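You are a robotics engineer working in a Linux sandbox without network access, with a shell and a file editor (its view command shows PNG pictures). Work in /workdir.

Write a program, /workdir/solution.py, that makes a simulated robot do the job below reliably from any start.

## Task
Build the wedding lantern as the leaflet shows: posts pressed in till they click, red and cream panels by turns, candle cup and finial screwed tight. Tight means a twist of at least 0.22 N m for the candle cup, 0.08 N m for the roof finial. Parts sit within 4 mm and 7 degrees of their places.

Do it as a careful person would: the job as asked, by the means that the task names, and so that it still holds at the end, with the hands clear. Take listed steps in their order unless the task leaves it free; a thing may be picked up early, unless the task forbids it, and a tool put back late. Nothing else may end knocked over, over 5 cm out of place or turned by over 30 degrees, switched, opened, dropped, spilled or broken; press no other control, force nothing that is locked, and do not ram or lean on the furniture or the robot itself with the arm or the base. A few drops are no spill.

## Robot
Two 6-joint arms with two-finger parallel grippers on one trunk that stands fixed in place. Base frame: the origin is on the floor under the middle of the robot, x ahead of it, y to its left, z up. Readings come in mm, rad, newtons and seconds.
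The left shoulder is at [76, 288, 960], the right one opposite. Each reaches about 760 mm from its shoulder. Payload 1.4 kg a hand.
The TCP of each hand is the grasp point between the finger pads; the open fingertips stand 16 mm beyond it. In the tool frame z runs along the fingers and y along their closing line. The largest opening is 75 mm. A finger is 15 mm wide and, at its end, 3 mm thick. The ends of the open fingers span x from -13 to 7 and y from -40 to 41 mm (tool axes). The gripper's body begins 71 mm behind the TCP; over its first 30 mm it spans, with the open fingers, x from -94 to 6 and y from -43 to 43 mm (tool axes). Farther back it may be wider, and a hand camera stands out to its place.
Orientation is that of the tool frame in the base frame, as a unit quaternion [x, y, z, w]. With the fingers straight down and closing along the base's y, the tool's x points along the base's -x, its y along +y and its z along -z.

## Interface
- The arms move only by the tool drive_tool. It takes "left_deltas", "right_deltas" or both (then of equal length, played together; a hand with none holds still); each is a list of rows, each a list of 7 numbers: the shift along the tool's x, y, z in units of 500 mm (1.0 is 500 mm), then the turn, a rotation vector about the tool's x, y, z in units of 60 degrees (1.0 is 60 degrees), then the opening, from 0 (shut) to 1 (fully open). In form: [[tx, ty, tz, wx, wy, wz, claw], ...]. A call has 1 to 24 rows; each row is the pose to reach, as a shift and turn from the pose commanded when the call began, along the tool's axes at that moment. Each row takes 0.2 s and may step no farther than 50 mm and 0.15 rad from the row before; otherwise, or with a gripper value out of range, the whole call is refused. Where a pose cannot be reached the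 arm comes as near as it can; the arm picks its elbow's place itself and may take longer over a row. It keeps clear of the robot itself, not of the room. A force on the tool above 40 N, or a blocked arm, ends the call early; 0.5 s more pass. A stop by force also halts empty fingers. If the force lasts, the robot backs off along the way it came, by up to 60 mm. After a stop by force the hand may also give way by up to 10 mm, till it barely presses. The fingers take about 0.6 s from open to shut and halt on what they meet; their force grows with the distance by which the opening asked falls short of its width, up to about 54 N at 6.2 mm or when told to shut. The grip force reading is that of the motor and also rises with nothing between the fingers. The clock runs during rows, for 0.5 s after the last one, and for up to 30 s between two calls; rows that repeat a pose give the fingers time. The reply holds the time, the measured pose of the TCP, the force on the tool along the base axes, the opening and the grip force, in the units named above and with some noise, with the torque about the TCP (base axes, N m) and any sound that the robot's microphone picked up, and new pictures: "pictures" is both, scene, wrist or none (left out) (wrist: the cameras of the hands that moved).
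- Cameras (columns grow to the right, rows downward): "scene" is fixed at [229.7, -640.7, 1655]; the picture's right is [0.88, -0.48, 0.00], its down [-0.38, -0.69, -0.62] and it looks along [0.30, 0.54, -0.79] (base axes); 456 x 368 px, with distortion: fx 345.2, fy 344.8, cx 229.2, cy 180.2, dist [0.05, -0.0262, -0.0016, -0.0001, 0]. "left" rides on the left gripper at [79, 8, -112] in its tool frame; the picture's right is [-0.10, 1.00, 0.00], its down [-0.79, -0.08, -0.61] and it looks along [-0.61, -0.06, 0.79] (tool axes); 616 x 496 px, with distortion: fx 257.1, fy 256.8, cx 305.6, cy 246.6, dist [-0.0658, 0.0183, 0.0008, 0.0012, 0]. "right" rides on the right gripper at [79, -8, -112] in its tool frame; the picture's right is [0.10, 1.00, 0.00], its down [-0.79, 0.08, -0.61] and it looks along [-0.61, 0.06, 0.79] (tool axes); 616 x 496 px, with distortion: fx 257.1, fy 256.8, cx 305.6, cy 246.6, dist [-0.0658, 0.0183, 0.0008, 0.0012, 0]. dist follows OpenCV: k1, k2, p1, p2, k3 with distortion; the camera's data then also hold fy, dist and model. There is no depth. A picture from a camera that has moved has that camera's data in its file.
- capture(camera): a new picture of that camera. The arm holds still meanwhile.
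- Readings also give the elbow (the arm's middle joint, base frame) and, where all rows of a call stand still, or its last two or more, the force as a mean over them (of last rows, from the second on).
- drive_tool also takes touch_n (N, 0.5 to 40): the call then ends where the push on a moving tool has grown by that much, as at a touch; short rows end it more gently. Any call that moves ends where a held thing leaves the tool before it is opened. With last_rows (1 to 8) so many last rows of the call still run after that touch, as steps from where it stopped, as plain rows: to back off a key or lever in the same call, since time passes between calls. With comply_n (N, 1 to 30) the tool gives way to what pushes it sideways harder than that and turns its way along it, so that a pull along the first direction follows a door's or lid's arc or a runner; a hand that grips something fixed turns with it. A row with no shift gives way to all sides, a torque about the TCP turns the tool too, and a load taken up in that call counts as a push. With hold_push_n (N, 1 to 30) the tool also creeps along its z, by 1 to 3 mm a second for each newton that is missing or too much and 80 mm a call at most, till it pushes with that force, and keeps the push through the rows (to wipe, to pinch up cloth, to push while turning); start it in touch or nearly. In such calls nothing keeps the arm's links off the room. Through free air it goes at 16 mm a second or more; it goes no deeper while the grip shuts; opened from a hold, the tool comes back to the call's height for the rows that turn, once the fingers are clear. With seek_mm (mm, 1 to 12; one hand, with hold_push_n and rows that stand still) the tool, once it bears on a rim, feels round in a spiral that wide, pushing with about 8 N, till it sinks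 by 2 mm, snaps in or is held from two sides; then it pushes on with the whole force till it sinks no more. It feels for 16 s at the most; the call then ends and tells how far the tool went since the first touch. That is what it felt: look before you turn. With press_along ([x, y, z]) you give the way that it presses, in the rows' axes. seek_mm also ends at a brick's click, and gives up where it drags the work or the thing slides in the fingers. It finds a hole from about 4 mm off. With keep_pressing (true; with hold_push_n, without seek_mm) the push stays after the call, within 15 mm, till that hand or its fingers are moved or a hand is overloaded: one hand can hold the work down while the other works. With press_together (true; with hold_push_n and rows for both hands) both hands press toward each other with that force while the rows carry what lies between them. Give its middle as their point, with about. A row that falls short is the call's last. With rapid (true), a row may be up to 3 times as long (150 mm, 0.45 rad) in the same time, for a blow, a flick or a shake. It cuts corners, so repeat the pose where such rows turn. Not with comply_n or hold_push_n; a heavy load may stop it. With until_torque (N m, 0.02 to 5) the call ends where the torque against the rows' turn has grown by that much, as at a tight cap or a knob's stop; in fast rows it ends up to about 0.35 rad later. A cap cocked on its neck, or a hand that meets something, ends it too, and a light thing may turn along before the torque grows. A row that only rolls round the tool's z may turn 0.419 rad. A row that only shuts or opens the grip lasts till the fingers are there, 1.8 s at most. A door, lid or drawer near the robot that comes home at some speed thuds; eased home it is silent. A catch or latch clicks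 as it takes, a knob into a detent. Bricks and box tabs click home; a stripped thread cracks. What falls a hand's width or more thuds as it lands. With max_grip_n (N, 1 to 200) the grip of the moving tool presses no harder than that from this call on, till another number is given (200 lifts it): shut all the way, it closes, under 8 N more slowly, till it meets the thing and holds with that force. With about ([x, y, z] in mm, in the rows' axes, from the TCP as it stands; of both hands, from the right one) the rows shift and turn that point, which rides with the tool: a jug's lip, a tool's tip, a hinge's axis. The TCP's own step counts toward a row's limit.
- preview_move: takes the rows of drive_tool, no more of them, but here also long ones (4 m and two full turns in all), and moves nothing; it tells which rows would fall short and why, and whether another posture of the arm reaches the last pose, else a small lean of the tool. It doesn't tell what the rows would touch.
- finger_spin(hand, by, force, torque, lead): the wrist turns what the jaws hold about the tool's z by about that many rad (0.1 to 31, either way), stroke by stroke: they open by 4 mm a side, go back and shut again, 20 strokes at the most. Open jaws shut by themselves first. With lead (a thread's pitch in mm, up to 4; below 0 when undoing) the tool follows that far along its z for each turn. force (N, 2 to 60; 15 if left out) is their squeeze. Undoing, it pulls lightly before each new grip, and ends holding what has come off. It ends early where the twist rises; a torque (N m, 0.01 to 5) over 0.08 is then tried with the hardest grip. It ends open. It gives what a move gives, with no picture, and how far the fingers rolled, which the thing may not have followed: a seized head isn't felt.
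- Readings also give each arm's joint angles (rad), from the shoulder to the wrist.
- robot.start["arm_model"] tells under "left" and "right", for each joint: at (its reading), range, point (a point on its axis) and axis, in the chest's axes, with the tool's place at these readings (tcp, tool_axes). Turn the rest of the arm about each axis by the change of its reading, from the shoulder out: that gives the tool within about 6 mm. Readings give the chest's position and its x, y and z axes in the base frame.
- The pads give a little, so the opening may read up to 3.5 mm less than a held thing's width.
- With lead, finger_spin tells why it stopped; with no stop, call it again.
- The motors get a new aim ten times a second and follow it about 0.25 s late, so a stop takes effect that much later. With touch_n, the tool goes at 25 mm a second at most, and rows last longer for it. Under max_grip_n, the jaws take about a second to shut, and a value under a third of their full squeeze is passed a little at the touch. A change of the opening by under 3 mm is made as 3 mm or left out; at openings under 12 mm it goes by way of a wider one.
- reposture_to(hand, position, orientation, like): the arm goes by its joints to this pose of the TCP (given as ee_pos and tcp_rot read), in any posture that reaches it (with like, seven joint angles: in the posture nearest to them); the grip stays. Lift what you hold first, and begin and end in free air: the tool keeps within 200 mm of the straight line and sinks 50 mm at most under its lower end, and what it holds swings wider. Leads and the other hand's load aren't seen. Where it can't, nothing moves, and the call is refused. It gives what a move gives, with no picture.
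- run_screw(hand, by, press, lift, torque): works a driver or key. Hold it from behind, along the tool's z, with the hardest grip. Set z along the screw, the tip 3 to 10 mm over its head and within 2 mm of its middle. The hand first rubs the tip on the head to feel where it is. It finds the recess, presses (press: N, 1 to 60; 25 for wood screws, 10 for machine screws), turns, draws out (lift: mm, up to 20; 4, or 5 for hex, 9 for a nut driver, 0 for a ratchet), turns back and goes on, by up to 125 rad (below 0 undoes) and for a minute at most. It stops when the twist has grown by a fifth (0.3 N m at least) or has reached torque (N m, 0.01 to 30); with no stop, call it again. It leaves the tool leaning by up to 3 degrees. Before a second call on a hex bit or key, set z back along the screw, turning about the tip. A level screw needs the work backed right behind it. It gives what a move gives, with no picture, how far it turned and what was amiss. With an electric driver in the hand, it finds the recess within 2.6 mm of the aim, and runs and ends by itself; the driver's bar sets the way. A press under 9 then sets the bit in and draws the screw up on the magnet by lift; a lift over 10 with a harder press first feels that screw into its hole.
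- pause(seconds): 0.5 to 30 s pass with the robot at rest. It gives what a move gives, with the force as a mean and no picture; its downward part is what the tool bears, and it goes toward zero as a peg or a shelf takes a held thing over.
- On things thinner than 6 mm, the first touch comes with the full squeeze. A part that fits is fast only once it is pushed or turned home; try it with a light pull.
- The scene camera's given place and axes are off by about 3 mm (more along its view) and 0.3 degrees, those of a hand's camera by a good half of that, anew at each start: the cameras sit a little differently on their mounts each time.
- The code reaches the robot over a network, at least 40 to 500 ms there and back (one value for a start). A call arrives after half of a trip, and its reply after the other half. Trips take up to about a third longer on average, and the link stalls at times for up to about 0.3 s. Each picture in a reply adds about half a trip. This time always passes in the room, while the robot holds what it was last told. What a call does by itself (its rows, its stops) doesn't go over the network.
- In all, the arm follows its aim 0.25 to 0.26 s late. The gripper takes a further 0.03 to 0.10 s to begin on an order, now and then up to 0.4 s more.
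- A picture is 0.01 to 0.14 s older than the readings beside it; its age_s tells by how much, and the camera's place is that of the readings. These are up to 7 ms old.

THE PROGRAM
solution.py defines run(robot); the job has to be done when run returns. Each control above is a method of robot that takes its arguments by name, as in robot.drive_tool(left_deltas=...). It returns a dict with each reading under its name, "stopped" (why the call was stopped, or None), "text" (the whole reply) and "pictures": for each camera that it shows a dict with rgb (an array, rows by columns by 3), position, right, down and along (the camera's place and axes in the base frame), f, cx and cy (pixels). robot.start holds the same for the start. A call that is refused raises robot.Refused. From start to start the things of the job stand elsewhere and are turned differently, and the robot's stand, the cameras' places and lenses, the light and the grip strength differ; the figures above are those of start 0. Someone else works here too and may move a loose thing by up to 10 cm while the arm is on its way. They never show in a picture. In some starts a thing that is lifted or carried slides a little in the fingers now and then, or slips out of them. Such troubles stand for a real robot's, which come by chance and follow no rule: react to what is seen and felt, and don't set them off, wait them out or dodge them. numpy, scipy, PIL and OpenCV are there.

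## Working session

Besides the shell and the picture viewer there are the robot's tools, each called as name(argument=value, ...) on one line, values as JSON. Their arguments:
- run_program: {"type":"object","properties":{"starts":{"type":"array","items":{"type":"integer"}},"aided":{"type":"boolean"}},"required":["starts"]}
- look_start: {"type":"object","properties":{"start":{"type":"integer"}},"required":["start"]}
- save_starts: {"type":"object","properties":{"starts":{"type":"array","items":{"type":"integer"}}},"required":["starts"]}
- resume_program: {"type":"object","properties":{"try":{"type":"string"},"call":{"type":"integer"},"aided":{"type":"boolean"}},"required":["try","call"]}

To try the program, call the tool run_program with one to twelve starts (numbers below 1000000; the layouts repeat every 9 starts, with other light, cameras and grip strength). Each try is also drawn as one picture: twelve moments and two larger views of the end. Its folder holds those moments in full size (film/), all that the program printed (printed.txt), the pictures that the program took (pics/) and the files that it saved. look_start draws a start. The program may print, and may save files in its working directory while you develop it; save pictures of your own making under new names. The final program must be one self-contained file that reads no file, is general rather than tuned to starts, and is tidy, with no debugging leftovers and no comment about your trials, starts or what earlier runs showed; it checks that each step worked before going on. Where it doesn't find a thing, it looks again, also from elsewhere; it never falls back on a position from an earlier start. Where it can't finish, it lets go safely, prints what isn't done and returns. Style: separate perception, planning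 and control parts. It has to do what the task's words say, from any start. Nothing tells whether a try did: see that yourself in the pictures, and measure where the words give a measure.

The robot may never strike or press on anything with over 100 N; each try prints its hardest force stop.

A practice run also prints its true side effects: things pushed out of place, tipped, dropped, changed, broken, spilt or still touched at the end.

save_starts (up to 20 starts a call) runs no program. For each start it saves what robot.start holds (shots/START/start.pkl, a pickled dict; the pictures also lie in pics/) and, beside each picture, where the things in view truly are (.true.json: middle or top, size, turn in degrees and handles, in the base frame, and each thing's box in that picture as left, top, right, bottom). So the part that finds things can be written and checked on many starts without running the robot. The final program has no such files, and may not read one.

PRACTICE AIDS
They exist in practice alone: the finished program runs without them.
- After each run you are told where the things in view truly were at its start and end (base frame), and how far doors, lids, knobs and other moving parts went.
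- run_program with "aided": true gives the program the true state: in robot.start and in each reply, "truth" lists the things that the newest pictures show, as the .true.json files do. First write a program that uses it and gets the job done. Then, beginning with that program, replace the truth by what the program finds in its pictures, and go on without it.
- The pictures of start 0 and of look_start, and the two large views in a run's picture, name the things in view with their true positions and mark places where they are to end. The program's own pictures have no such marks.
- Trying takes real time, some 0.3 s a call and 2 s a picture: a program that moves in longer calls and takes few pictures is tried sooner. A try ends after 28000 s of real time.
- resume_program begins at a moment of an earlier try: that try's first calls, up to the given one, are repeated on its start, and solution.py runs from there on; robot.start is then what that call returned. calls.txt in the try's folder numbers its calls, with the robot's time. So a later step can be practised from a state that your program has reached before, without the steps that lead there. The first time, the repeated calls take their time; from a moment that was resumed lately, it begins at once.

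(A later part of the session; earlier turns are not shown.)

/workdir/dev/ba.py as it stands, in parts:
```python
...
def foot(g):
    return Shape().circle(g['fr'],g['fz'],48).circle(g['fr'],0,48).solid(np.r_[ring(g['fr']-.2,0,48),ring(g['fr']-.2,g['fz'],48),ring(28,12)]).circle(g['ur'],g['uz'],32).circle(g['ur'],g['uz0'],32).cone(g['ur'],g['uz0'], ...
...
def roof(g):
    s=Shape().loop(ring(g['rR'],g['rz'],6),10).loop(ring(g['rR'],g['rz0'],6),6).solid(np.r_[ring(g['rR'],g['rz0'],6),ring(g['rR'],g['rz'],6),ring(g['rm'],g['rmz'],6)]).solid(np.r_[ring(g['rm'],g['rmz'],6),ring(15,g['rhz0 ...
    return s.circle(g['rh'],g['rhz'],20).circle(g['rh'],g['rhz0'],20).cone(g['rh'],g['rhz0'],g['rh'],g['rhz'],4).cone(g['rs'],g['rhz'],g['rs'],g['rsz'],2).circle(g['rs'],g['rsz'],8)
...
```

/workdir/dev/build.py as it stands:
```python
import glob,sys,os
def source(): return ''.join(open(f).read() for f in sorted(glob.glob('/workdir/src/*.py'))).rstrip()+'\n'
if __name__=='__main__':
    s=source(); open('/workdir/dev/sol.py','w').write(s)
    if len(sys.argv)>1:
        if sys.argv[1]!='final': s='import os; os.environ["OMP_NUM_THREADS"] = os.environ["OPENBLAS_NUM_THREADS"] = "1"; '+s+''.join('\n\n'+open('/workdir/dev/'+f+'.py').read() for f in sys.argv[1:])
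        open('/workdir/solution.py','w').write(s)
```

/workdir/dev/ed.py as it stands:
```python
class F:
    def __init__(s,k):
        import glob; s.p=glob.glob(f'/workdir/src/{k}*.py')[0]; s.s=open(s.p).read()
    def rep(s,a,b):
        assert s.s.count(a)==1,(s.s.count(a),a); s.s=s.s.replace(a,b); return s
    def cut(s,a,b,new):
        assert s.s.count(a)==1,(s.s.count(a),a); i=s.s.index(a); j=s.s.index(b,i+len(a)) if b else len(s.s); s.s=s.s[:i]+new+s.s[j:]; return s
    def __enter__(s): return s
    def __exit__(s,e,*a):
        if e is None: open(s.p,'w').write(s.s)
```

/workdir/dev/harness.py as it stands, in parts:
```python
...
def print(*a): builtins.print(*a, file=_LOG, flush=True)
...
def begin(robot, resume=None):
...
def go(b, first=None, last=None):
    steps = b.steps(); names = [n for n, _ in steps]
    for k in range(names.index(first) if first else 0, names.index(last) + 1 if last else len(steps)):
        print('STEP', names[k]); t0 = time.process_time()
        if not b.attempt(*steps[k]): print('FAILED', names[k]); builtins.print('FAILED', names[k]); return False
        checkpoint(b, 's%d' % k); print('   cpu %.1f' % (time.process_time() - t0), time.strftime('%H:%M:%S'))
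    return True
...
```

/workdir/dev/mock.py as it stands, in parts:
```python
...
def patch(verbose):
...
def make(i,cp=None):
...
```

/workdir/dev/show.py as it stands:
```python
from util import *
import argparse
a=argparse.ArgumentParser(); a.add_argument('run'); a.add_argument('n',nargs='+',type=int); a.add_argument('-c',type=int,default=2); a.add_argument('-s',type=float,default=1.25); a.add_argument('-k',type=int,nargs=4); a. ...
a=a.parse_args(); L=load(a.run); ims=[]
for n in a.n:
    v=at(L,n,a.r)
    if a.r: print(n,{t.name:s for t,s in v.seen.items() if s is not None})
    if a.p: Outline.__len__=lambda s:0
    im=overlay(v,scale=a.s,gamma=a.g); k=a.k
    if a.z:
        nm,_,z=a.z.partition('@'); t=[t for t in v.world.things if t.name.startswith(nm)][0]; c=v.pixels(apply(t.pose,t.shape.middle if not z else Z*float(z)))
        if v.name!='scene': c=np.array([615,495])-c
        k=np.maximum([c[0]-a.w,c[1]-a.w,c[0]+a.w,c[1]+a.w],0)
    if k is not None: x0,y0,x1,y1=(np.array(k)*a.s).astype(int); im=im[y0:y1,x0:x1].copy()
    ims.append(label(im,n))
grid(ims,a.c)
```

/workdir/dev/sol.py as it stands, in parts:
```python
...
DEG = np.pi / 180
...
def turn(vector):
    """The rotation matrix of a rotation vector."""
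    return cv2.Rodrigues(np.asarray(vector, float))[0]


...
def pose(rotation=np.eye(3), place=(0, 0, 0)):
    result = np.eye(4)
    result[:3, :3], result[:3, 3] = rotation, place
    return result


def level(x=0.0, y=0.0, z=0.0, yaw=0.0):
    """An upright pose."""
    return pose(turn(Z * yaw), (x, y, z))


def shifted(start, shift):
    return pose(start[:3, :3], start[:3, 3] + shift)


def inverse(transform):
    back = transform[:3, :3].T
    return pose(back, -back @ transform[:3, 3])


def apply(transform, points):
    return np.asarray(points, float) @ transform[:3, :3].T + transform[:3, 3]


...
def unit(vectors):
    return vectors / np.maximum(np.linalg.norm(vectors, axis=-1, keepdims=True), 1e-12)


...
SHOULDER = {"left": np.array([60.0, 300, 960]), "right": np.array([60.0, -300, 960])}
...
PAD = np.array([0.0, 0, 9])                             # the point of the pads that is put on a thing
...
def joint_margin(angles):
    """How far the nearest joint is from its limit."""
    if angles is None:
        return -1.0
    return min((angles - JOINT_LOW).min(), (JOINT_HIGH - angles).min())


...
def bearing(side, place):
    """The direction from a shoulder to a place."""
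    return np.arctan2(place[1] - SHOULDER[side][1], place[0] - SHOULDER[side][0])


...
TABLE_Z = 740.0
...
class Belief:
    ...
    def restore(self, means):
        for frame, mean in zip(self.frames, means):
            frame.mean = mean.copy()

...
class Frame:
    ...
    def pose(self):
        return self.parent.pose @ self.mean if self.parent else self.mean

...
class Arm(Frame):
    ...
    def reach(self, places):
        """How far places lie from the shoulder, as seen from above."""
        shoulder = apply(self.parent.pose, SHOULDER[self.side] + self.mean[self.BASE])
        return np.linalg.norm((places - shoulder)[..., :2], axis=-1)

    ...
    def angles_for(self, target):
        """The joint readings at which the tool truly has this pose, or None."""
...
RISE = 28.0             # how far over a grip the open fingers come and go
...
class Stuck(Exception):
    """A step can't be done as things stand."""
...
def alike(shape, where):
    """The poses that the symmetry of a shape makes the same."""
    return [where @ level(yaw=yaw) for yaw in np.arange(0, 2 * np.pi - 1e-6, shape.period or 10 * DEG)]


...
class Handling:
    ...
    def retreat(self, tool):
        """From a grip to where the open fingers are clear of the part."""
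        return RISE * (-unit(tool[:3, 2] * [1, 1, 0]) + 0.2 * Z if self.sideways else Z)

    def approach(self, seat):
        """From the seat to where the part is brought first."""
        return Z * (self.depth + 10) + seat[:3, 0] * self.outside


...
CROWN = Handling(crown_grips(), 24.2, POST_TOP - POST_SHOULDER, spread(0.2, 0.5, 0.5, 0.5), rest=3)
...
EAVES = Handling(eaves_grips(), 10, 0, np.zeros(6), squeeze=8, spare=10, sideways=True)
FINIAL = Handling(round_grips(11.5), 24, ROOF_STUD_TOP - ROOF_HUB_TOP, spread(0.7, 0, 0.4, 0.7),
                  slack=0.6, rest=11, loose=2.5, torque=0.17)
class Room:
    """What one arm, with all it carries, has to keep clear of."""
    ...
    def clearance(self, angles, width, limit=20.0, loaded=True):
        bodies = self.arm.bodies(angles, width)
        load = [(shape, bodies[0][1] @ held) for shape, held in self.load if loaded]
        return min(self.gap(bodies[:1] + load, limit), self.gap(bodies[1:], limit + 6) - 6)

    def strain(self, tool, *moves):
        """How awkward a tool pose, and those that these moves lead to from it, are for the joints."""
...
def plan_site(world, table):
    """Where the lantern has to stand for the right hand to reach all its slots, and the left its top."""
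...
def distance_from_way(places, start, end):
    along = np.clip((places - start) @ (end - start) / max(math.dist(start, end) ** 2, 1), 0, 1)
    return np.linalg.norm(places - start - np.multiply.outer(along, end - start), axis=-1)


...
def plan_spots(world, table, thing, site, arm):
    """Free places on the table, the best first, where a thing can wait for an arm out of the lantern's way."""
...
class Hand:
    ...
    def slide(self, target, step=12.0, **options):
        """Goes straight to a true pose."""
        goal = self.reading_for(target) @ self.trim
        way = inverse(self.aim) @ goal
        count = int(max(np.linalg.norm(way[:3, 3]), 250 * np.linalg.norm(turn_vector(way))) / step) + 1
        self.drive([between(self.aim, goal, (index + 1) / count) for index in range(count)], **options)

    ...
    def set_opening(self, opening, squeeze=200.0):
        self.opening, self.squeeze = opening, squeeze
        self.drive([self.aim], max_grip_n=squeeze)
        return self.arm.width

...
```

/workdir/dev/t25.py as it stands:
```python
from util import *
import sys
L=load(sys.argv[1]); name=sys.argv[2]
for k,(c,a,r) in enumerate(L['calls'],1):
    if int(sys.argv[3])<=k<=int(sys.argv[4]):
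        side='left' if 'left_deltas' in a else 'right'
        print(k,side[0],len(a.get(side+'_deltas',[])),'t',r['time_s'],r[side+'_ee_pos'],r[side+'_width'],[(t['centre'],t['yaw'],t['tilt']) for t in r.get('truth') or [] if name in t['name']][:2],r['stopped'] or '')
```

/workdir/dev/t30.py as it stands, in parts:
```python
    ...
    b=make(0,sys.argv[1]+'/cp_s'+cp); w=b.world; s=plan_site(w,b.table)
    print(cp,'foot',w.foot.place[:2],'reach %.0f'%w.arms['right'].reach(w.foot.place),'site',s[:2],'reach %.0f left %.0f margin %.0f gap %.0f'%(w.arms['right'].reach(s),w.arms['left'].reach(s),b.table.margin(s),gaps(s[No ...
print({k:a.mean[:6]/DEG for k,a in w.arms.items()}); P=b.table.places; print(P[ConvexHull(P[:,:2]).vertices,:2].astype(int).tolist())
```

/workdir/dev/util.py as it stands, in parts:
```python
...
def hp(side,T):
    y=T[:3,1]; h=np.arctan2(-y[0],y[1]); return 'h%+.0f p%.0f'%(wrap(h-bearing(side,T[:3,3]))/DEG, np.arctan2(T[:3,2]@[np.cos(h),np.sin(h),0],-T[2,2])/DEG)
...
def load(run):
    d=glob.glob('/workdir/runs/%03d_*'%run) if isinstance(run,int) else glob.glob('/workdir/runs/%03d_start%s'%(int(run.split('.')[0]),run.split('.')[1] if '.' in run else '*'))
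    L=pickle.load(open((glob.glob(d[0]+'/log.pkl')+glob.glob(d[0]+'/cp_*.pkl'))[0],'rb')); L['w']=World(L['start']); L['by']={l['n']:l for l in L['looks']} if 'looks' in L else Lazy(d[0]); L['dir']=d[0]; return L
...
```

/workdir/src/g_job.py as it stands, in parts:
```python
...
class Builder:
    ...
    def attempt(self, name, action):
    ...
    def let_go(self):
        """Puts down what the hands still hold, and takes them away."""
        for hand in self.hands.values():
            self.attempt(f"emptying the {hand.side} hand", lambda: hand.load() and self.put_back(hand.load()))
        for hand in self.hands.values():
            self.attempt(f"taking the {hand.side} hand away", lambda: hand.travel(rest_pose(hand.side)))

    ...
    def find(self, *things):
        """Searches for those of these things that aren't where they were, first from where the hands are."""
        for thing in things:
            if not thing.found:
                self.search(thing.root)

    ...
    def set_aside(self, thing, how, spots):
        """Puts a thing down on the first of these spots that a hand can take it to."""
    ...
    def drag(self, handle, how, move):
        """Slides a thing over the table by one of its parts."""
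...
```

```bash
cd /workdir/dev; python3 build.py > /dev/null; sed -n '40,80p' util.py; cat > t34.py <<'EOF'
from mock import *
import mock; mock.restore=restore
patch(False)
b=make(0,'028_start43/cp_s3'); w=b.world
l=pickle.load(open('/workdir/runs/028_start43/looks/0216.pkl','rb')); restore(w,l['snap'])
t=w.finial; print(t.place,t.pose[:3,2],hp('left',t.parent.pose),t.parent.reach(t.place), inverse(t.mean)@[*PAD,1], w.foot.place, plan_site(w,b.table))
room=Room(w,'left',[t],False)
for k,spot in enumerate(plan_spots(w,b.table,t,plan_site(w,b.table),w.arms['left'])):
    tools=[x@inverse(t.mean) for x in alike(t.shape,spot)]; st=[room.strain(x,FINIAL.approach(spot),Z*RISE) for x in tools]; x=tools[int(np.argmin(st))]
    mg=[joint_margin(room.arm.angles_for(x)) for x in tools]; x=tools[int(np.argmax(mg))]
    print(spot[:2,3],'reach %.0f'%room.arm.reach(spot[:3,3]),min(st),max(mg),room.arm.angles_for(x),[room.clearance(room.arm.angles_for(x),wd,8,False) for wd in (24,40)])
    if k>6: break
EOF
OMP_NUM_THREADS=1 python3 t34.py
```

```text
import glob
_h=open('/workdir/dev/harness.py').read(); exec(_h[_h.index('def snapshot'):_h.index('_observe, _view')])
class Lazy:
    def __init__(s,d): s.d=d
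    def __iter__(s): return iter(sorted(int(f[-8:-4]) for f in glob.glob(s.d+'/looks/*.pkl')))
    def __getitem__(s,n):
        l=pickle.load(open(s.d+'/looks/%04d.pkl'%n,'rb')); l['pic']['rgb']=cv2.imdecode(l['pic']['rgb'],1); return l
def load(run):
    d=glob.glob('/workdir/runs/%03d_*'%run) if isinstance(run,int) else glob.glob('/workdir/runs/%03d_start%s'%(int(run.split('.')[0]),run.split('.')[1] if '.' in run else '*'))
    L=pickle.load(open((glob.glob(d[0]+'/log.pkl')+glob.glob(d[0]+'/cp_*.pkl'))[0],'rb')); L['w']=World(L['start']); L['by']={l['n']:l for l in L['looks']} if 'looks' in L else Lazy(d[0]); L['dir']=d[0]; return L
def at(L,n,redo=True):
    l=L['by'][n]; w=L['w']; restore(w,l['snap']); w.belief.covariance=w.belief.covariance.astype(float); v=View(w,l['name'],l['pic'])
    v.first=[t for nm in l.get('first',[]) for t in w.things if t.name==nm]
    if redo: v.seen=observe(v,v.first)
    elif 'after' in l: w.belief.restore([np.r_[m, f.mean[len(m):]] if m.ndim == 1 else m for f, m in zip(w.belief.frames, l['after'])])
    return v
def label(im,s): cv2.putText(im,str(s),(3,14),0,.5,(0,255,255),1); return im
def rect(v,T,w,z0,z1,s=8,step=5,g=.6):
    e=apply(inverse(T),v.camera.place); d=unit(np.r_[-e[:2],0]); e=np.cross(d,Z)
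    a=np.arange(-w,w,1/s); z=np.arange(z1,z0,-1/s); P=apply(T,a[None,:,None]*e+z[:,None,None]*Z)
    im=cv2.remap(v.rgb,v.pixels(P).astype(np.float32),None,cv2.INTER_CUBIC)[...,::-1]; im=(255*(np.clip(im,0,255)/255.)**g).astype(np.uint8).copy()
    for k in range(int(np.ceil(z0/step)*step),int(z1),step):
        y=int((z1-k)*s); cv2.line(im,(0,y),(10,y),(0,255,255)); cv2.putText(im,str(k),(12,y+4),0,.35,(0,0,255))
    for k in range(-int(w/step)*step,int(w),step):
        x=int((k+w)*s); cv2.line(im,(x,im.shape[0]-10),(x,im.shape[0]),(0,255,255)); cv2.line(im,(x,0),(x,8),(0,255,255))
    return im
[467.51 125.9  757.49] [ 0. -0.  1.] h+3 p20 448.3586454256699 [-0.31  0.23  9.82  1.  ] [579.23 -47.44 740.01] [460. -45. 740.]
[470. 130.] reach 449 0.0002157984541048213 1.1854838099675868 [ 0.39  0.77  1.68  0.35  1.57 -0.04] [np.float64(1.4865253600084998), np.float64(1.4828708971450624)]
[495. 125.] reach 474 0.0003647586827434436 1.0752697495242955 [ 0.38  0.85  1.53  0.42  1.56 -0.05] [np.float64(1.4765067670368808), np.float64(1.4726785509484444)]
[470. 155.] reach 440 0.001355912312357655 1.2104643837365754 [ 0.34  0.75  1.73  0.33  1.55 -0.09] [np.float64(1.4808128592438834), np.float64(1.477048275365405)]
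[520. 120.] reach 499 0.0005328342532815278 0.9054034812484171 [ 0.37  0.94  1.36  0.51  1.56 -0.06] [np.float64(1.473990433324957), np.float64(1.4701763169995274)]
[495. 150.] reach 465 0.0012123366004098035 1.1304429478585796 [ 0.33  0.82  1.58  0.4   1.54 -0.1 ] [np.float64(1.4776713148340832), np.float64(1.4739188694447876)]
[540. 105.] reach 523 0.0003166493676235196 0.7165454800924027 [ 0.38  1.03  1.17  0.6   1.56 -0.04] [np.float64(1.472266660129776), np.float64(1.4684333402913126)]
[520. 145.] reach 491 0.0010047295215787869 0.9659377292203906 [ 0.32  0.91  1.42  0.48  1.54 -0.1 ] [np.float64(1.4749346476783103), np.float64(1.4711932582272311)]
[545. 130.] reach 519 0.0013372114323997385 0.7519260619380168 [ 0.33  1.02  1.2   0.58  1.55 -0.09] [np.float64(1.4726220444609908), np.float64(1.468862361154038)]
```

```bash
cd /workdir/dev; python3 - <<'EOF'
from ed import F
with F('e') as f:
    f.rep('''def alike(shape, where):''','''def scooped(tool):
    """Where open fingers that reach under an edge go to lift it till it lies flat between them."""
    tips, ahead = apply(tool, 16 * Z), unit(tool[:3, 2] * [1, 1, 0])
    return pose(turn(np.cross(ahead, Z) * 15 * DEG), tips + 18 * Z + 4 * ahead) @ level(*-tips) @ tool


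def alike(shape, where):''')
    f.rep('''"""Free places on the table, the best first,''','''"""Free places just over the table, the best first,''')
    f.rep("        yield level(*spot)\n","        yield level(*spot + 3 * Z)\n")
with F('g') as f:
    f.rep('''                if self.misholds[hand.load()] % 3 == 2:
''','''                if self.misholds[hand.load()] >= 2:
                    self.misholds[hand.load()] = 0
''')
    f.rep('''        if spot is None:
''','''        if spot is None:
            self.misholds[thing] += 1
''')
    f.rep("spot @ level(z=6)","spot @ level(z=3)")
    f.rep("spot @ level(z=-3)","spot @ level(z=-6)")
    f.rep('''        hand.set_opening(0, how.squeeze)
        in_hand =''','''        reached = hand.arm.pose
        if how.sideways:
            hand.slide(scooped(reached), 8)
        if hand.set_opening(0, how.squeeze) < 1.5:
            raise Stuck(f"the fingers missed the {handle.name}")
        in_hand =''')
    f.rep('''        hand.slide(shifted(hand.arm.pose, how.retreat(hand.arm.pose)), 8)
''','''        if how.sideways:
            hand.slide(move @ reached, 8)
        hand.slide(shifted(hand.arm.pose, how.retreat(hand.arm.pose)), 8)
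''')
EOF
cat > y.py <<'EOF'
def script(robot):
    b = begin(robot); w = b.world
    b.ATTEMPTS = 8
    go(b, last='the deck')
    print('STEP aside')
    b.attempt('aside', lambda: b.set_aside(w.crown, CROWN, (s for s in plan_spots(w, b.table, w.crown, w.foot.place, w.arms['left']) if distance_from_way(s[:3, 3], SHOULDER['left'] * [1, 1, 0] + Z * TABLE_Z, w.roof.place) > 150)))
    arm = w.arms['left']; b.ATTEMPTS = 3
    for goal in (690, 730, 675, 715, 660):
        print('STEP drag', goal)
        def act():
            b.find(w.roof); print('   reach', arm.reach(w.roof.place), REC.n)
            b.drag(w.roof, EAVES, level(*turn(Z * bearing("left", w.roof.place)) @ X * (goal - arm.reach(w.roof.place))))
            print('   reach after', arm.reach(w.roof.place), REC.n)
        b.attempt('drag', act)
    b.let_go()
EOF
python3 build.py harness y; python3 build.py; OMP_NUM_THREADS=1 python3 mock.py 5 14; python3 build.py harness y
```

```text
5
  t 1423 calls 802 pics 203 cpu 31 least 0.12 19/9 43/55 291/48 30/57 53/57 19/63 32/45 33/51 30/51 35/51 32/57 36/57 52/37 49/46 54/64 49/73 54/33 59/49 45/61 75/58 327/52
14
  t 1469 calls 832 pics 213 cpu 34 least 0.09 19/9 43/63 310/56 30/65 52/55 19/61 31/57 28/48 33/38 31/49 37/56 39/54 57/33 54/48 64/53 49/71 54/31 60/49 44/43 76/56 334/55
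```

run_program(starts=[41,50,32,59], aided=true)

```text
start 41: the program ran to its end; ended at 217 s after 132 calls; force stops 0; side effects: none; picture: runs/029_start41/film.png
truly, at the start (base frame, mm): lantern deck middle [565.0, 73.0, 756.0], turned -109.0 degrees; battery candle middle [462.0, -116.0, 768.0], turned -118.0 degrees; wedding panel middle [441.0, -232.0, 803.0], turned -101.0 degrees; blossom panel middle [410.0, -391.0, 803.0], turned -101.0 degrees; wedding panel middle [431.0, -285.0, 803.0], turned -101.0 degrees; blossom panel middle [400.0, -444.0, 803.0], turned -101.0 degrees; wedding panel middle [420.0, -338.0, 803.0], turned -101.0 degrees; blossom panel middle [389.0, -497.0, 803.0], turned -101.0 degrees; lantern crown middle [635.0, 277.0, 748.0], turned -89.0 degrees; lantern roof middle [792.0, 138.0, 772.0], turned -109.0 degrees; candle cup middle [513.0, -51.0, 754.0], turned -86.0 degrees; lantern post middle [511.0, -245.0, 818.0], turned -101.0 degrees; lantern post middle [500.0, -298.0, 818.0], turned -101.0 degrees; lantern post middle [490.0, -351.0, 818.0], turned -101.0 degrees; lantern post middle [480.0, -404.0, 818.0], turned -101.0 degrees; lantern post middle [469.0, -457.0, 818.0], turned -101.0 degrees
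truly, at the end (base frame, mm): lantern deck middle [607.0, -151.0, 787.0], turned -156.0 degrees; battery candle middle [462.0, -116.0, 768.0], turned -118.0 degrees; wedding panel middle [441.0, -232.0, 803.0], turned -101.0 degrees; blossom panel middle [410.0, -391.0, 803.0], turned -101.0 degrees; wedding panel middle [431.0, -285.0, 803.0], turned -101.0 degrees; blossom panel middle [400.0, -444.0, 803.0], turned -101.0 degrees; wedding panel middle [420.0, -338.0, 803.0], turned -101.0 degrees; blossom panel middle [389.0, -497.0, 803.0], turned -101.0 degrees; lantern crown middle [643.0, 338.0, 748.0], turned -60.0 degrees; lantern roof middle [710.0, 151.0, 772.0], turned -111.0 degrees; candle cup middle [513.0, -51.0, 754.0], turned -86.0 degrees; lantern post middle [511.0, -245.0, 818.0], turned -101.0 degrees; lantern post middle [500.0, -298.0, 818.0], turned -101.0 degrees; lantern post middle [490.0, -351.0, 818.0], turned -101.0 degrees; lantern post middle [480.0, -404.0, 818.0], turned -101.0 degrees; lantern post middle [469.0, -457.0, 818.0], turned -101.0 degrees

start 50: the program ran to its end; ended at 320 s after 203 calls; force stops 0; side effects: none; picture: runs/029_start50/film.png
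truly, at the start (base frame, mm): lantern deck middle [565.0, 73.0, 756.0], turned -109.0 degrees; battery candle middle [462.0, -116.0, 768.0], turned -118.0 degrees; wedding panel middle [441.0, -232.0, 803.0], turned -101.0 degrees; blossom panel middle [410.0, -391.0, 803.0], turned -101.0 degrees; wedding panel middle [431.0, -285.0, 803.0], turned -101.0 degrees; blossom panel middle [400.0, -444.0, 803.0], turned -101.0 degrees; wedding panel middle [420.0, -338.0, 803.0], turned -101.0 degrees; blossom panel middle [389.0, -497.0, 803.0], turned -101.0 degrees; lantern crown middle [635.0, 277.0, 748.0], turned -89.0 degrees; lantern roof middle [792.0, 138.0, 772.0], turned -109.0 degrees; candle cup middle [513.0, -51.0, 754.0], turned -86.0 degrees; lantern post middle [511.0, -245.0, 818.0], turned -101.0 degrees; lantern post middle [500.0, -298.0, 818.0], turned -101.0 degrees; lantern post middle [490.0, -351.0, 818.0], turned -101.0 degrees; lantern post middle [480.0, -404.0, 818.0], turned -101.0 degrees; lantern post middle [469.0, -457.0, 818.0], turned -101.0 degrees
truly, at the end (base frame, mm): lantern deck middle [693.0, -379.0, 756.0], turned -120.0 degrees; battery candle middle [462.0, -116.0, 768.0], turned -118.0 degrees; wedding panel middle [441.0, -232.0, 803.0], turned -101.0 degrees; blossom panel middle [410.0, -391.0, 803.0], turned -101.0 degrees; wedding panel middle [431.0, -285.0, 803.0], turned -101.0 degrees; blossom panel middle [400.0, -444.0, 803.0], turned -101.0 degrees; wedding panel middle [420.0, -338.0, 803.0], turned -101.0 degrees; blossom panel middle [389.0, -497.0, 803.0], turned -101.0 degrees; lantern crown middle [633.0, 343.0, 748.0], turned -59.0 degrees; lantern roof middle [707.0, 157.0, 772.0], turned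 -109.0 degrees; candle cup middle [513.0, -51.0, 754.0], turned -86.0 degrees; lantern post middle [511.0, -245.0, 818.0], turned -101.0 degrees; lantern post middle [500.0, -298.0, 818.0], turned -101.0 degrees; lantern post middle [490.0, -351.0, 818.0], turned -101.0 degrees; lantern post middle [480.0, -404.0, 818.0], turned -101.0 degrees; lantern post middle [469.0, -457.0, 818.0], turned -101.0 degrees
FAILED the deck

start 32: the program ran to its end; ended at 242 s after 132 calls; force stops 0; side effects: none; picture: runs/029_start32/film.png
truly, at the start (base frame, mm): lantern deck middle [565.0, 73.0, 756.0], turned -109.0 degrees; battery candle middle [462.0, -116.0, 768.0], turned -118.0 degrees; wedding panel middle [441.0, -232.0, 803.0], turned -101.0 degrees; blossom panel middle [410.0, -391.0, 803.0], turned -101.0 degrees; wedding panel middle [431.0, -285.0, 803.0], turned -101.0 degrees; blossom panel middle [400.0, -444.0, 803.0], turned -101.0 degrees; wedding panel middle [420.0, -338.0, 803.0], turned -101.0 degrees; blossom panel middle [389.0, -497.0, 803.0], turned -101.0 degrees; lantern crown middle [635.0, 277.0, 748.0], turned -89.0 degrees; lantern roof middle [792.0, 138.0, 772.0], turned -109.0 degrees; candle cup middle [513.0, -51.0, 754.0], turned -86.0 degrees; lantern post middle [511.0, -245.0, 818.0], turned -101.0 degrees; lantern post middle [500.0, -298.0, 818.0], turned -101.0 degrees; lantern post middle [490.0, -351.0, 818.0], turned -101.0 degrees; lantern post middle [480.0, -404.0, 818.0], turned -101.0 degrees; lantern post middle [469.0, -457.0, 818.0], turned -101.0 degrees
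truly, at the end (base frame, mm): lantern deck middle [606.0, -152.0, 787.0], turned -155.0 degrees; battery candle middle [462.0, -116.0, 768.0], turned -118.0 degrees; wedding panel middle [441.0, -232.0, 803.0], turned -101.0 degrees; blossom panel middle [410.0, -391.0, 803.0], turned -101.0 degrees; wedding panel middle [431.0, -285.0, 803.0], turned -101.0 degrees; blossom panel middle [400.0, -444.0, 803.0], turned -101.0 degrees; wedding panel middle [420.0, -338.0, 803.0], turned -101.0 degrees; blossom panel middle [389.0, -497.0, 803.0], turned -101.0 degrees; lantern crown middle [637.0, 337.0, 748.0], turned -60.0 degrees; lantern roof middle [707.0, 159.0, 772.0], turned -109.0 degrees; candle cup middle [513.0, -51.0, 754.0], turned -86.0 degrees; lantern post middle [511.0, -245.0, 818.0], turned -101.0 degrees; lantern post middle [500.0, -298.0, 818.0], turned -101.0 degrees; lantern post middle [490.0, -351.0, 818.0], turned -101.0 degrees; lantern post middle [480.0, -404.0, 818.0], turned -101.0 degrees; lantern post middle [469.0, -457.0, 818.0], turned -101.0 degrees

start 59: the program ran to its end; ended at 232 s after 137 calls; force stops 0; side effects: none; picture: runs/029_start59/film.png
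truly, at the start (base frame, mm): lantern deck middle [565.0, 73.0, 756.0], turned -109.0 degrees; battery candle middle [462.0, -116.0, 768.0], turned -118.0 degrees; wedding panel middle [441.0, -232.0, 803.0], turned -101.0 degrees; blossom panel middle [410.0, -391.0, 803.0], turned -101.0 degrees; wedding panel middle [431.0, -285.0, 803.0], turned -101.0 degrees; blossom panel middle [400.0, -444.0, 803.0], turned -101.0 degrees; wedding panel middle [420.0, -338.0, 803.0], turned -101.0 degrees; blossom panel middle [389.0, -497.0, 803.0], turned -101.0 degrees; lantern crown middle [635.0, 277.0, 748.0], turned -89.0 degrees; lantern roof middle [792.0, 138.0, 772.0], turned -109.0 degrees; candle cup middle [513.0, -51.0, 754.0], turned -86.0 degrees; lantern post middle [511.0, -245.0, 818.0], turned -101.0 degrees; lantern post middle [500.0, -298.0, 818.0], turned -101.0 degrees; lantern post middle [490.0, -351.0, 818.0], turned -101.0 degrees; lantern post middle [480.0, -404.0, 818.0], turned -101.0 degrees; lantern post middle [469.0, -457.0, 818.0], turned -101.0 degrees
truly, at the end (base frame, mm): lantern deck middle [605.0, -151.0, 787.0], turned -156.0 degrees; battery candle middle [462.0, -116.0, 768.0], turned -118.0 degrees; wedding panel middle [441.0, -232.0, 803.0], turned -101.0 degrees; blossom panel middle [410.0, -391.0, 803.0], turned -101.0 degrees; wedding panel middle [431.0, -285.0, 803.0], turned -101.0 degrees; blossom panel middle [400.0, -444.0, 803.0], turned -101.0 degrees; wedding panel middle [420.0, -338.0, 803.0], turned -101.0 degrees; blossom panel middle [389.0, -497.0, 803.0], turned -101.0 degrees; lantern crown middle [638.0, 334.0, 748.0], turned -60.0 degrees; lantern roof middle [706.0, 153.0, 772.0], turned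 -110.0 degrees; candle cup middle [513.0, -51.0, 754.0], turned -86.0 degrees; lantern post middle [511.0, -245.0, 818.0], turned -101.0 degrees; lantern post middle [500.0, -298.0, 818.0], turned -101.0 degrees; lantern post middle [490.0, -351.0, 818.0], turned -101.0 degrees; lantern post middle [480.0, -404.0, 818.0], turned -101.0 degrees; lantern post middle [469.0, -457.0, 818.0], turned -101.0 degrees
```

```bash
cd /workdir/runs; for s in 41 50 32 59; do echo == $s; awk '/STEP drag/,/xxx/' 029_start$s/log.txt | grep -v look | tr '\n' ' ' | sed -E 's/ +/ /g; s/(\.[0-9])[0-9]+/\1/g'; echo; done; awk '/STEP the deck/,/STEP aside/' 029_start50/log.txt | grep -v miss\  | cut -c1-170 | head -90
```

```text
== 41
STEP drag 690 reach 748.3 57 width 6.2 #67 reach after 696.6 73 STEP drag 730 reach 696.6 73 width 6.5 #81 reach after 733.6 87 STEP drag 675 reach 733.6 87 width 6.5 #95 reach after 679.6 101 STEP drag 715 reach 679.6 101 width 5.9 #109 reach after 720.2 115 STEP drag 660 reach 720.2 115 width 6.5 #123 reach after 666.4 129 
== 50
STEP drag 690 reach 751.3 128 width 6.9 #138 reach after 695.7 144 STEP drag 730 reach 695.7 144 width 6.0 #152 reach after 735.9 158 STEP drag 675 reach 735.9 158 width 6.6 #166 reach after 678.6 172 STEP drag 715 reach 678.6 172 width 7.2 #180 reach after 718.2 186 STEP drag 660 reach 718.2 186 width 6.3 #194 reach after 665.9 200 
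== 32
STEP drag 690 reach 752.6 57 width 7.0 #67 reach after 691.8 73 STEP drag 730 reach 691.8 73 width 6.6 #81 reach after 733.2 87 STEP drag 675 reach 733.2 87 width 6.2 #95 reach after 678.9 101 STEP drag 715 reach 678.9 101 width 6.1 #109 reach after 719.2 115 STEP drag 660 reach 719.2 115 width 6.2 #123 reach after 665.0 129 
== 59
STEP drag 690 reach 750.7 62 width 7.0 #72 reach after 694.3 78 STEP drag 730 reach 694.3 78 width 6.6 #86 reach after 733.6 92 STEP drag 675 reach 733.6 92 width 7.7 #100 reach after 678.8 106 STEP drag 715 reach 678.8 106 width 7.1 #114 reach after 718.2 120 STEP drag 660 reach 718.2 120 width 6.5 #128 reach after 664.3 134 
STEP the deck
  look #13 right deck True n251 a0.95 d[ 3.7 -0.2  1.5] seen 3 missed [] 0.3s
  look #15 right deck True n220 a0.95 d[ 0.6 -1.   0. ] seen 3 missed [] 0.2s
   width 29.1 #17
  look #21 right seen 2 missed [] 0.2s
  look #22 left seen 4 missed [] 0.2s
     held True [19.1 0.2 32.0 | 45.8 -133.3 -16.5] 29.1
  look #23 right foot False n33 a0.04 d[ 0.   0.  -0.1] deck True n197 a0.98 d[ 0.1 -0.  -0.2] seen 2 missed ['foot'] 0.2s
  look #24 left foot True n108 a0.65 d[-0.   0.1  0.1] deck True n205 a0.76 d[-0.1  0.5  0.3] seen 5 missed [] 0.3s
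  look #26 right foot False n30 a0.25 d[ 0.9 -0.7  0.3] deck True n197 a0.99 d[ 0.1 -0.  -0.1] seen 3 missed ['foot'] 0.2s
  look #27 left foot True n104 a0.64 d[-0.  0.  0.] deck True n204 a0.82 d[0.4 0.6 0.3] seen 5 missed [] 0.2s
  look #29 right foot False n31 a0.13 d[ 0.2 -0.4  0. ] deck True n197 a0.98 d[-0.  -0.  -0.1] seen 3 missed ['foot'] 0.2s
  look #30 left foot True n104 a0.63 d[-0.  0.  0.] deck True n204 a0.86 d[0.2 0.2 0. ] seen 5 missed [] 0.2s
  look #32 right foot True n30 a0.80 d[-2.9 -4.7  0.2] deck True n197 a0.97 d[-0. -0. -0.] seen 3 missed [] 0.2s
  look #33 left foot True n102 a0.63 d[-0.1 -0.1  0. ] deck True n202 a0.48 d[-1.3 -0.2  1.4] seen 5 missed [] 0.2s
     offset [6.5 2.8 40.3 | -0.2 -1.3 -60.4] [2.6 0.2 2.5]
  look #35 right foot True n28 a0.67 d[-1.9 -7.3 -1.9] deck True n197 a0.98 d[-0.1 -0.  -0. ] seen 3 missed [] 0.2s
  look #36 left foot True n102 a0.68 d[-0.2 -0.5 -0.1] deck True n203 a0.80 d[-1.2 -0.6  0.4] seen 5 missed [] 0.2s
     offset [7.7 2.5 40.7 | -0.1 -1.8 -60.1] [-0.1  0.2  6. ]
the deck: the deck doesn't go in
   width 29.1 #39
  look #41 right seen 3 missed [] 0.2s
  look #42 left seen 4 missed [] 0.2s
     held True [18.8 0.1 32.9 | 45.8 -133.3 -16.5] 29.1
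  look #44 right foot True n30 a0.84 d[-0.4 -0.3  0.2] deck True n197 a0.98 d[-0. -0.  0.] seen 3 missed ['candle cup'] 0.2s
  look #45 left foot True n106 a0.68 d[ 0. -0. -0.] deck False n205 a0.36 d[ 0. -0. -0.] seen 4 missed ['deck'] 0.2s
  look #47 right foot True n32 a0.77 d[-0.4 -0.5 -0.3] deck True n197 a0.98 d[ 0. -0. -0.] seen 3 missed ['candle cup'] 0.2s
  look #48 left foot True n104 a0.65 d[ 0. -0. -0.] deck False n205 a0.31 d[ 0. -0. -0.] seen 4 missed ['deck'] 0.2s
  look #50 right foot True n32 a0.88 d[ 0.5 -0.2 -0.1] deck True n197 a0.97 d[ 0.  0. -0.] seen 3 missed [] 0.2s
  look #51 left foot True n106 a0.63 d[ 0. -0. -0.] deck False n204 a0.34 d[ 0. -0. -0.] seen 4 missed ['deck'] 0.2s
  look #53 right foot True n32 a0.81 d[-0.4 -0.2 -0.2] deck True n197 a0.98 d[ 0.  0. -0.] seen 3 missed [] 0.2s
  look #54 left foot True n105 a0.70 d[ 0.  -0.1 -0. ] deck False n204 a0.29 d[ 0. -0. -0.] seen 4 missed ['deck'] 0.2s
  look #56 right foot True n29 a0.78 d[-0.2 -0.4 -0.2] deck True n197 a0.98 d[-0. -0.  0.] seen 4 missed [] 0.2s
  look #57 left foot True n102 a0.61 d[ 0. -0. -0.] deck False n203 a0.33 d[ 0. -0.  0.] seen 4 missed ['deck'] 0.2s
     offset [0.7 0.3 38.0 | -0.1 -0.3 -60.0] [-0.7 -0.4 -1.7]
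  look #59 right foot True n28 a0.80 d[-1.1 -0.3 -1.1] deck True n197 a0.97 d[-0.  0.  0.] seen 3 missed [] 0.2s
  look #60 left foot True n102 a0.66 d[ 0.  -0.1 -0. ] deck False n203 a0.31 d[ 0. -0. -0.] seen 4 missed ['deck'] 0.2s
     offset [4.5 -0.3 38.1 | 0.3 -1.0 -60.1] [-1.5 -0.5  2.1]
  look #62 right foot True n29 a0.75 d[-0.7 -0.9 -2.7] deck True n197 a0.98 d[-0. -0.  0.] seen 3 missed [] 0.2s
  look #63 left foot True n102 a0.61 d[ 0.  -0.1 -0. ] deck False n202 a0.27 d[ 0.  -0.1 -0. ] seen 4 missed ['deck'] 0.2s
     offset [7.5 -0.4 38.9 | 0.5 -1.7 -60.2] [-1.3 -0.3  5. ]
the deck: the deck doesn't go in
   width 29.1 #66
  look #68 right seen 3 missed [] 0.2s
  look #69 left seen 4 missed [] 0.2s
     match [-1.4 -1.1 2.0 | 0.3 -0.4 0.0]
     held True [18.7 0.0 33.0 | 45.6 -133.2 -16.6] 29.1
  look #71 right foot True n31 a0.72 d[ 0.1 -0.8  0.2] deck True n197 a0.98 d[ 0.  0. -0.] seen 3 missed [] 0.2s
  look #72 left foot True n106 a0.69 d[ 0.2  0.1 -0. ] deck False n204 a0.31 d[0.2 0.1 0. ] seen 4 missed ['deck'] 0.3s
  look #74 right foot True n32 a0.73 d[-0.2 -0.4 -0.3] deck True n197 a0.98 d[0. 0. 0.] seen 4 missed [] 0.2s
  look #75 left foot True n105 a0.70 d[ 0.1 -0.  -0. ] deck False n205 a0.36 d[0. 0. 0.] seen 4 missed ['deck'] 0.2s
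  look #77 right foot True n31 a0.78 d[ 0.1 -0.4  0. ] deck True n197 a0.97 d[ 0.  0. -0.] seen 3 missed [] 0.2s
  look #78 left foot True n106 a0.69 d[ 0. -0. -0.] deck False n205 a0.37 d[0. 0. 0.] seen 4 missed ['deck'] 0.2s
  look #80 right foot True n31 a0.83 d[-1.   0.8 -0.4] deck True n197 a0.98 d[-0. -0.  0.] seen 3 missed [] 0.2s
  look #81 left foot True n102 a0.68 d[ 0. -0. -0.] deck False n203 a0.33 d[ 0. -0.  0.] seen 4 missed ['deck'] 0.2s
     offset [0.8 -0.3 37.9 | 0.3 0.0 -59.9] [-1.  -0.6 -0.9]
  look #83 right foot True n36 a0.96 d[-1.7 -0.8 -6.9] deck False n197 a0.07 d[ 0. -0. -0.] seen 2 missed ['deck'] 0.2s
  look #84 left foot True n90 a0.57 d[ 0. -0. -0.] deck False n201 a0.19 d[ 0. -0.  0.] seen 4 missed ['deck'] 0.2s
     offset [32.1 -6.7 33.2 | 2.3 -7.8 -60.0] [-0.4 -0.9  6.9]
the deck: the deck doesn't go in
   width 29.1 #87
  look #89 right seen 2 missed [] 0.2s
  look #90 left seen 4 missed [] 0.2s
     match [-2.6 -2.0 1.0 | -3.8 4.9 -0.0]
     held False [20.5 0.0 30.2 | 43.6 -127.4 -18.6] 29.1
the deck: the deck doesn't show in the fingers
   width 29.1 #91
  look #93 right seen 2 missed [] 0.2s
  look #94 left seen 4 missed [] 0.2s
     match [-1.2 -0.9 -2.0 | -1.7 2.2 -0.0]
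     held False [23.0 0.0 30.6 | 42.7 -124.7 -19.5] 29.1
the deck: the deck doesn't show in the fingers
   width 29.1 #95
  look #97 right seen 2 missed [] 0.2s
  look #98 left seen 4 missed [] 0.2s
     match [-4.3 -3.3 5.0 | -3.8 4.9 -0.0]
     held False [22.7 0.0 23.2 | 40.7 -118.9 -21.3] 29.1
the deck: the deck doesn't show in the fingers
   width 29.1 #99
the deck: the place of the deck is out of reach
   width 29.1 #100
the deck: the place of the deck is out of reach
FAILED the deck
STEP aside
```

```bash
cd /workdir/dev; OMP_NUM_THREADS=1 python3 t25.py 29.50 deck 15 100 | awk '$3>1 || NR%1==0' | cut -c1-130 | awk '{k=$0; sub(/^[0-9]+ . [0-9]+ t [0-9.]+ \[[^]]*\] /,"",k); if(k!=p) print; p=k}'; python3 build.py; OMP_NUM_THREADS=1 python3 show.py 29.50 29 30 56 57 83 84
```

```text
15 r 1 t 32.1 [558.3, 67.8, 785.6] 51.9 [([565.0, 73.0, 756.0], -109.0, 0)] 
17 r 1 t 34.2 [559.9, 68.0, 782.3] 29.1 [([565.0, 74.0, 756.0], -117.0, 0)] 
18 r 4 t 35.6 [555.5, 65.8, 795.5] 29.1 [([561.0, 71.0, 768.0], -116.0, 2)] 
19 r 22 t 40.7 [593.3, -150.9, 858.6] 29.1 [([600.0, -150.0, 836.0], -164.0, 1)] 
20 l 23 t 46.0 [574.0, -22.6, 880.3] 75.0 [([601.0, -150.0, 836.0], -164.0, 1)] 
21 r 1 t 46.8 [593.3, -151.1, 858.3] 29.1 [([601.0, -150.0, 836.0], -164.0, 1)] 
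22 l 1 t 47.7 [573.8, -22.6, 879.9] 75.0 [([601.0, -150.0, 836.0], -164.0, 1)] 
23 r 1 t 49.1 [593.3, -151.1, 858.3] 29.1 [([601.0, -150.0, 836.0], -164.0, 1)] 
24 l 1 t 50.0 [573.8, -22.6, 879.9] 75.0 [([601.0, -150.0, 836.0], -164.0, 1)] 
25 r 9 t 52.9 [594.9, -145.4, 852.7] 29.1 [([602.0, -144.0, 830.0], -157.0, 1)] 
27 l 1 t 54.6 [573.8, -22.6, 879.9] 75.0 [([602.0, -144.0, 830.0], -157.0, 1)] 
28 r 1 t 55.9 [596.1, -145.3, 854.5] 29.1 [([604.0, -144.0, 831.0], -157.0, 1)] 
30 l 1 t 57.5 [573.8, -22.6, 879.9] 75.0 [([604.0, -144.0, 831.0], -157.0, 1)] 
31 r 4 t 59.5 [599.7, -143.3, 850.8] 29.1 [([608.0, -143.0, 828.0], -157.0, 2)] 
32 r 1 t 60.2 [600.2, -143.6, 850.6] 29.1 [([609.0, -143.0, 828.0], -157.0, 2)] 
33 l 1 t 61.1 [573.8, -22.6, 879.9] 75.0 [([609.0, -143.0, 828.0], -157.0, 2)] 
34 r 2 t 62.6 [600.9, -143.2, 849.9] 29.1 [([610.0, -143.0, 829.0], -157.0, 2)] 
36 l 1 t 64.3 [573.8, -22.6, 879.9] 75.0 [([610.0, -143.0, 829.0], -157.0, 2)] 
37 r 5 t 66.4 [596.3, -144.7, 853.4] 29.1 [([604.0, -145.0, 830.0], -157.0, 2)] 
38 r 3 t 67.6 [593.9, -146.4, 851.2] 29.1 [([601.0, -145.0, 828.0], -157.0, 2)] 
40 r 2 t 69.4 [592.0, -147.8, 857.2] 29.1 [([599.0, -146.0, 833.0], -157.0, 2)] 
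42 l 1 t 71.1 [573.8, -22.6, 879.9] 75.0 [([599.0, -146.0, 833.0], -157.0, 2)] 
43 r 2 t 72.7 [590.9, -149.8, 859.7] 29.1 [([598.0, -148.0, 836.0], -157.0, 2)] 
45 l 1 t 74.3 [573.8, -22.6, 879.9] 75.0 [([598.0, -148.0, 836.0], -157.0, 2)] 
46 r 2 t 75.8 [593.3, -150.6, 858.0] 29.1 [([600.0, -148.0, 835.0], -157.0, 1)] 
47 r 1 t 76.6 [592.8, -150.6, 857.2] 29.1 [([600.0, -148.0, 834.0], -157.0, 1)] 
48 l 1 t 77.5 [573.8, -22.6, 879.9] 75.0 [([600.0, -148.0, 834.0], -157.0, 1)] 
49 r 1 t 78.8 [594.5, -150.2, 858.0] 29.1 [([602.0, -148.0, 835.0], -157.0, 1)] 
51 l 1 t 80.4 [573.8, -22.6, 879.9] 75.0 [([602.0, -148.0, 835.0], -157.0, 1)] 
52 r 1 t 81.7 [594.8, -149.7, 856.9] 29.1 [([602.0, -148.0, 834.0], -157.0, 1)] 
54 l 1 t 83.6 [573.8, -22.6, 879.9] 75.0 [([602.0, -148.0, 834.0], -157.0, 1)] 
55 r 4 t 85.5 [596.6, -150.0, 851.3] 29.1 [([604.0, -148.0, 829.0], -157.0, 1)] 
57 l 1 t 87.2 [573.8, -22.6, 879.9] 75.0 [([604.0, -148.0, 829.0], -157.0, 1)] 
58 r 2 t 88.7 [599.2, -149.2, 850.4] 29.1 [([607.0, -147.0, 829.0], -157.0, 1)] 
60 l 1 t 90.3 [573.8, -22.6, 879.9] 75.0 [([607.0, -147.0, 829.0], -157.0, 1)] 
61 r 2 t 91.8 [601.9, -148.5, 849.5] 29.1 [([611.0, -146.0, 829.0], -157.0, 2)] 
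63 l 1 t 93.6 [573.8, -22.6, 879.9] 75.0 [([611.0, -146.0, 829.0], -157.0, 2)] 
64 r 6 t 96.0 [596.6, -149.1, 854.5] 29.1 [([604.0, -148.0, 831.0], -157.0, 1)] 
65 r 3 t 97.2 [592.4, -149.5, 851.2] 29.1 [([600.0, -149.0, 829.0], -157.0, 2)] 
67 r 2 t 99.0 [590.8, -150.8, 857.0] 29.1 [([598.0, -149.0, 833.0], -157.0, 2)] 
68 r 1 t 99.8 [591.2, -150.6, 857.4] 29.1 [([598.0, -149.0, 834.0], -157.0, 2)] 
69 l 1 t 100.6 [573.8, -22.6, 879.9] 75.0 [([598.0, -149.0, 834.0], -157.0, 2)] 
70 r 2 t 102.8 [591.2, -151.4, 858.7] 29.1 [([598.0, -150.0, 835.0], -157.0, 2)] 
72 l 1 t 104.5 [573.8, -22.6, 879.9] 75.0 [([598.0, -150.0, 835.0], -157.0, 2)] 
73 r 2 t 106.0 [593.2, -150.0, 857.3] 29.1 [([601.0, -149.0, 834.0], -157.0, 1)] 
75 l 1 t 107.7 [573.8, -22.6, 879.9] 75.0 [([601.0, -149.0, 834.0], -157.0, 1)] 
76 r 1 t 109.1 [595.7, -150.3, 857.8] 29.1 [([603.0, -148.0, 834.0], -157.0, 1)] 
78 l 1 t 110.8 [573.8, -22.6, 879.9] 75.0 [([603.0, -148.0, 834.0], -157.0, 1)] 
79 r 4 t 112.7 [597.2, -149.6, 851.0] 29.1 [([605.0, -148.0, 828.0], -157.0, 0)] 
81 l 1 t 114.3 [573.8, -22.6, 879.9] 75.0 [([605.0, -148.0, 828.0], -157.0, 0)] 
82 r 15 t 118.5 [625.0, -146.1, 838.4] 29.1 [([629.0, -145.0, 820.0], -155.0, 28)] 
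84 l 1 t 120.1 [573.8, -22.6, 879.9] 75.0 [([629.0, -145.0, 820.0], -155.0, 28)] 
85 r 17 t 124.7 [619.4, -147.2, 855.6] 29.1 [([621.0, -146.0, 832.0], -154.0, 31)] 
86 r 2 t 125.7 [613.9, -148.3, 851.6] 29.1 [([615.0, -148.0, 829.0], -154.0, 32)] 
88 r 3 t 127.7 [596.2, -146.5, 862.8] 29.1 [([596.0, -147.0, 841.0], -153.0, 36)] 
90 l 1 t 129.4 [573.8, -22.6, 879.9] 75.0 [([596.0, -147.0, 841.0], -153.0, 36)] 
91 r 1 t 131.4 [596.2, -146.5, 863.1] 29.1 [([596.0, -147.0, 841.0], -153.0, 36)] 
92 r 3 t 132.6 [597.4, -147.8, 858.2] 29.1 [([600.0, -148.0, 836.0], -155.0, 30)] 
94 l 1 t 134.3 [573.8, -22.6, 879.9] 75.0 [([600.0, -148.0, 836.0], -155.0, 30)] 
95 r 1 t 136.2 [597.3, -147.7, 858.1] 29.1 [([600.0, -148.0, 836.0], -155.0, 30)] 
96 r 2 t 137.4 [595.7, -148.6, 858.1] 29.1 [([599.0, -149.0, 836.0], -155.0, 28)] 
98 l 1 t 139.1 [573.8, -22.6, 879.9] 75.0 [([599.0, -149.0, 836.0], -155.0, 28)] 
99 r 1 t 141.1 [595.7, -148.5, 857.9] 29.1 [([599.0, -149.0, 836.0], -155.0, 28)] 
```

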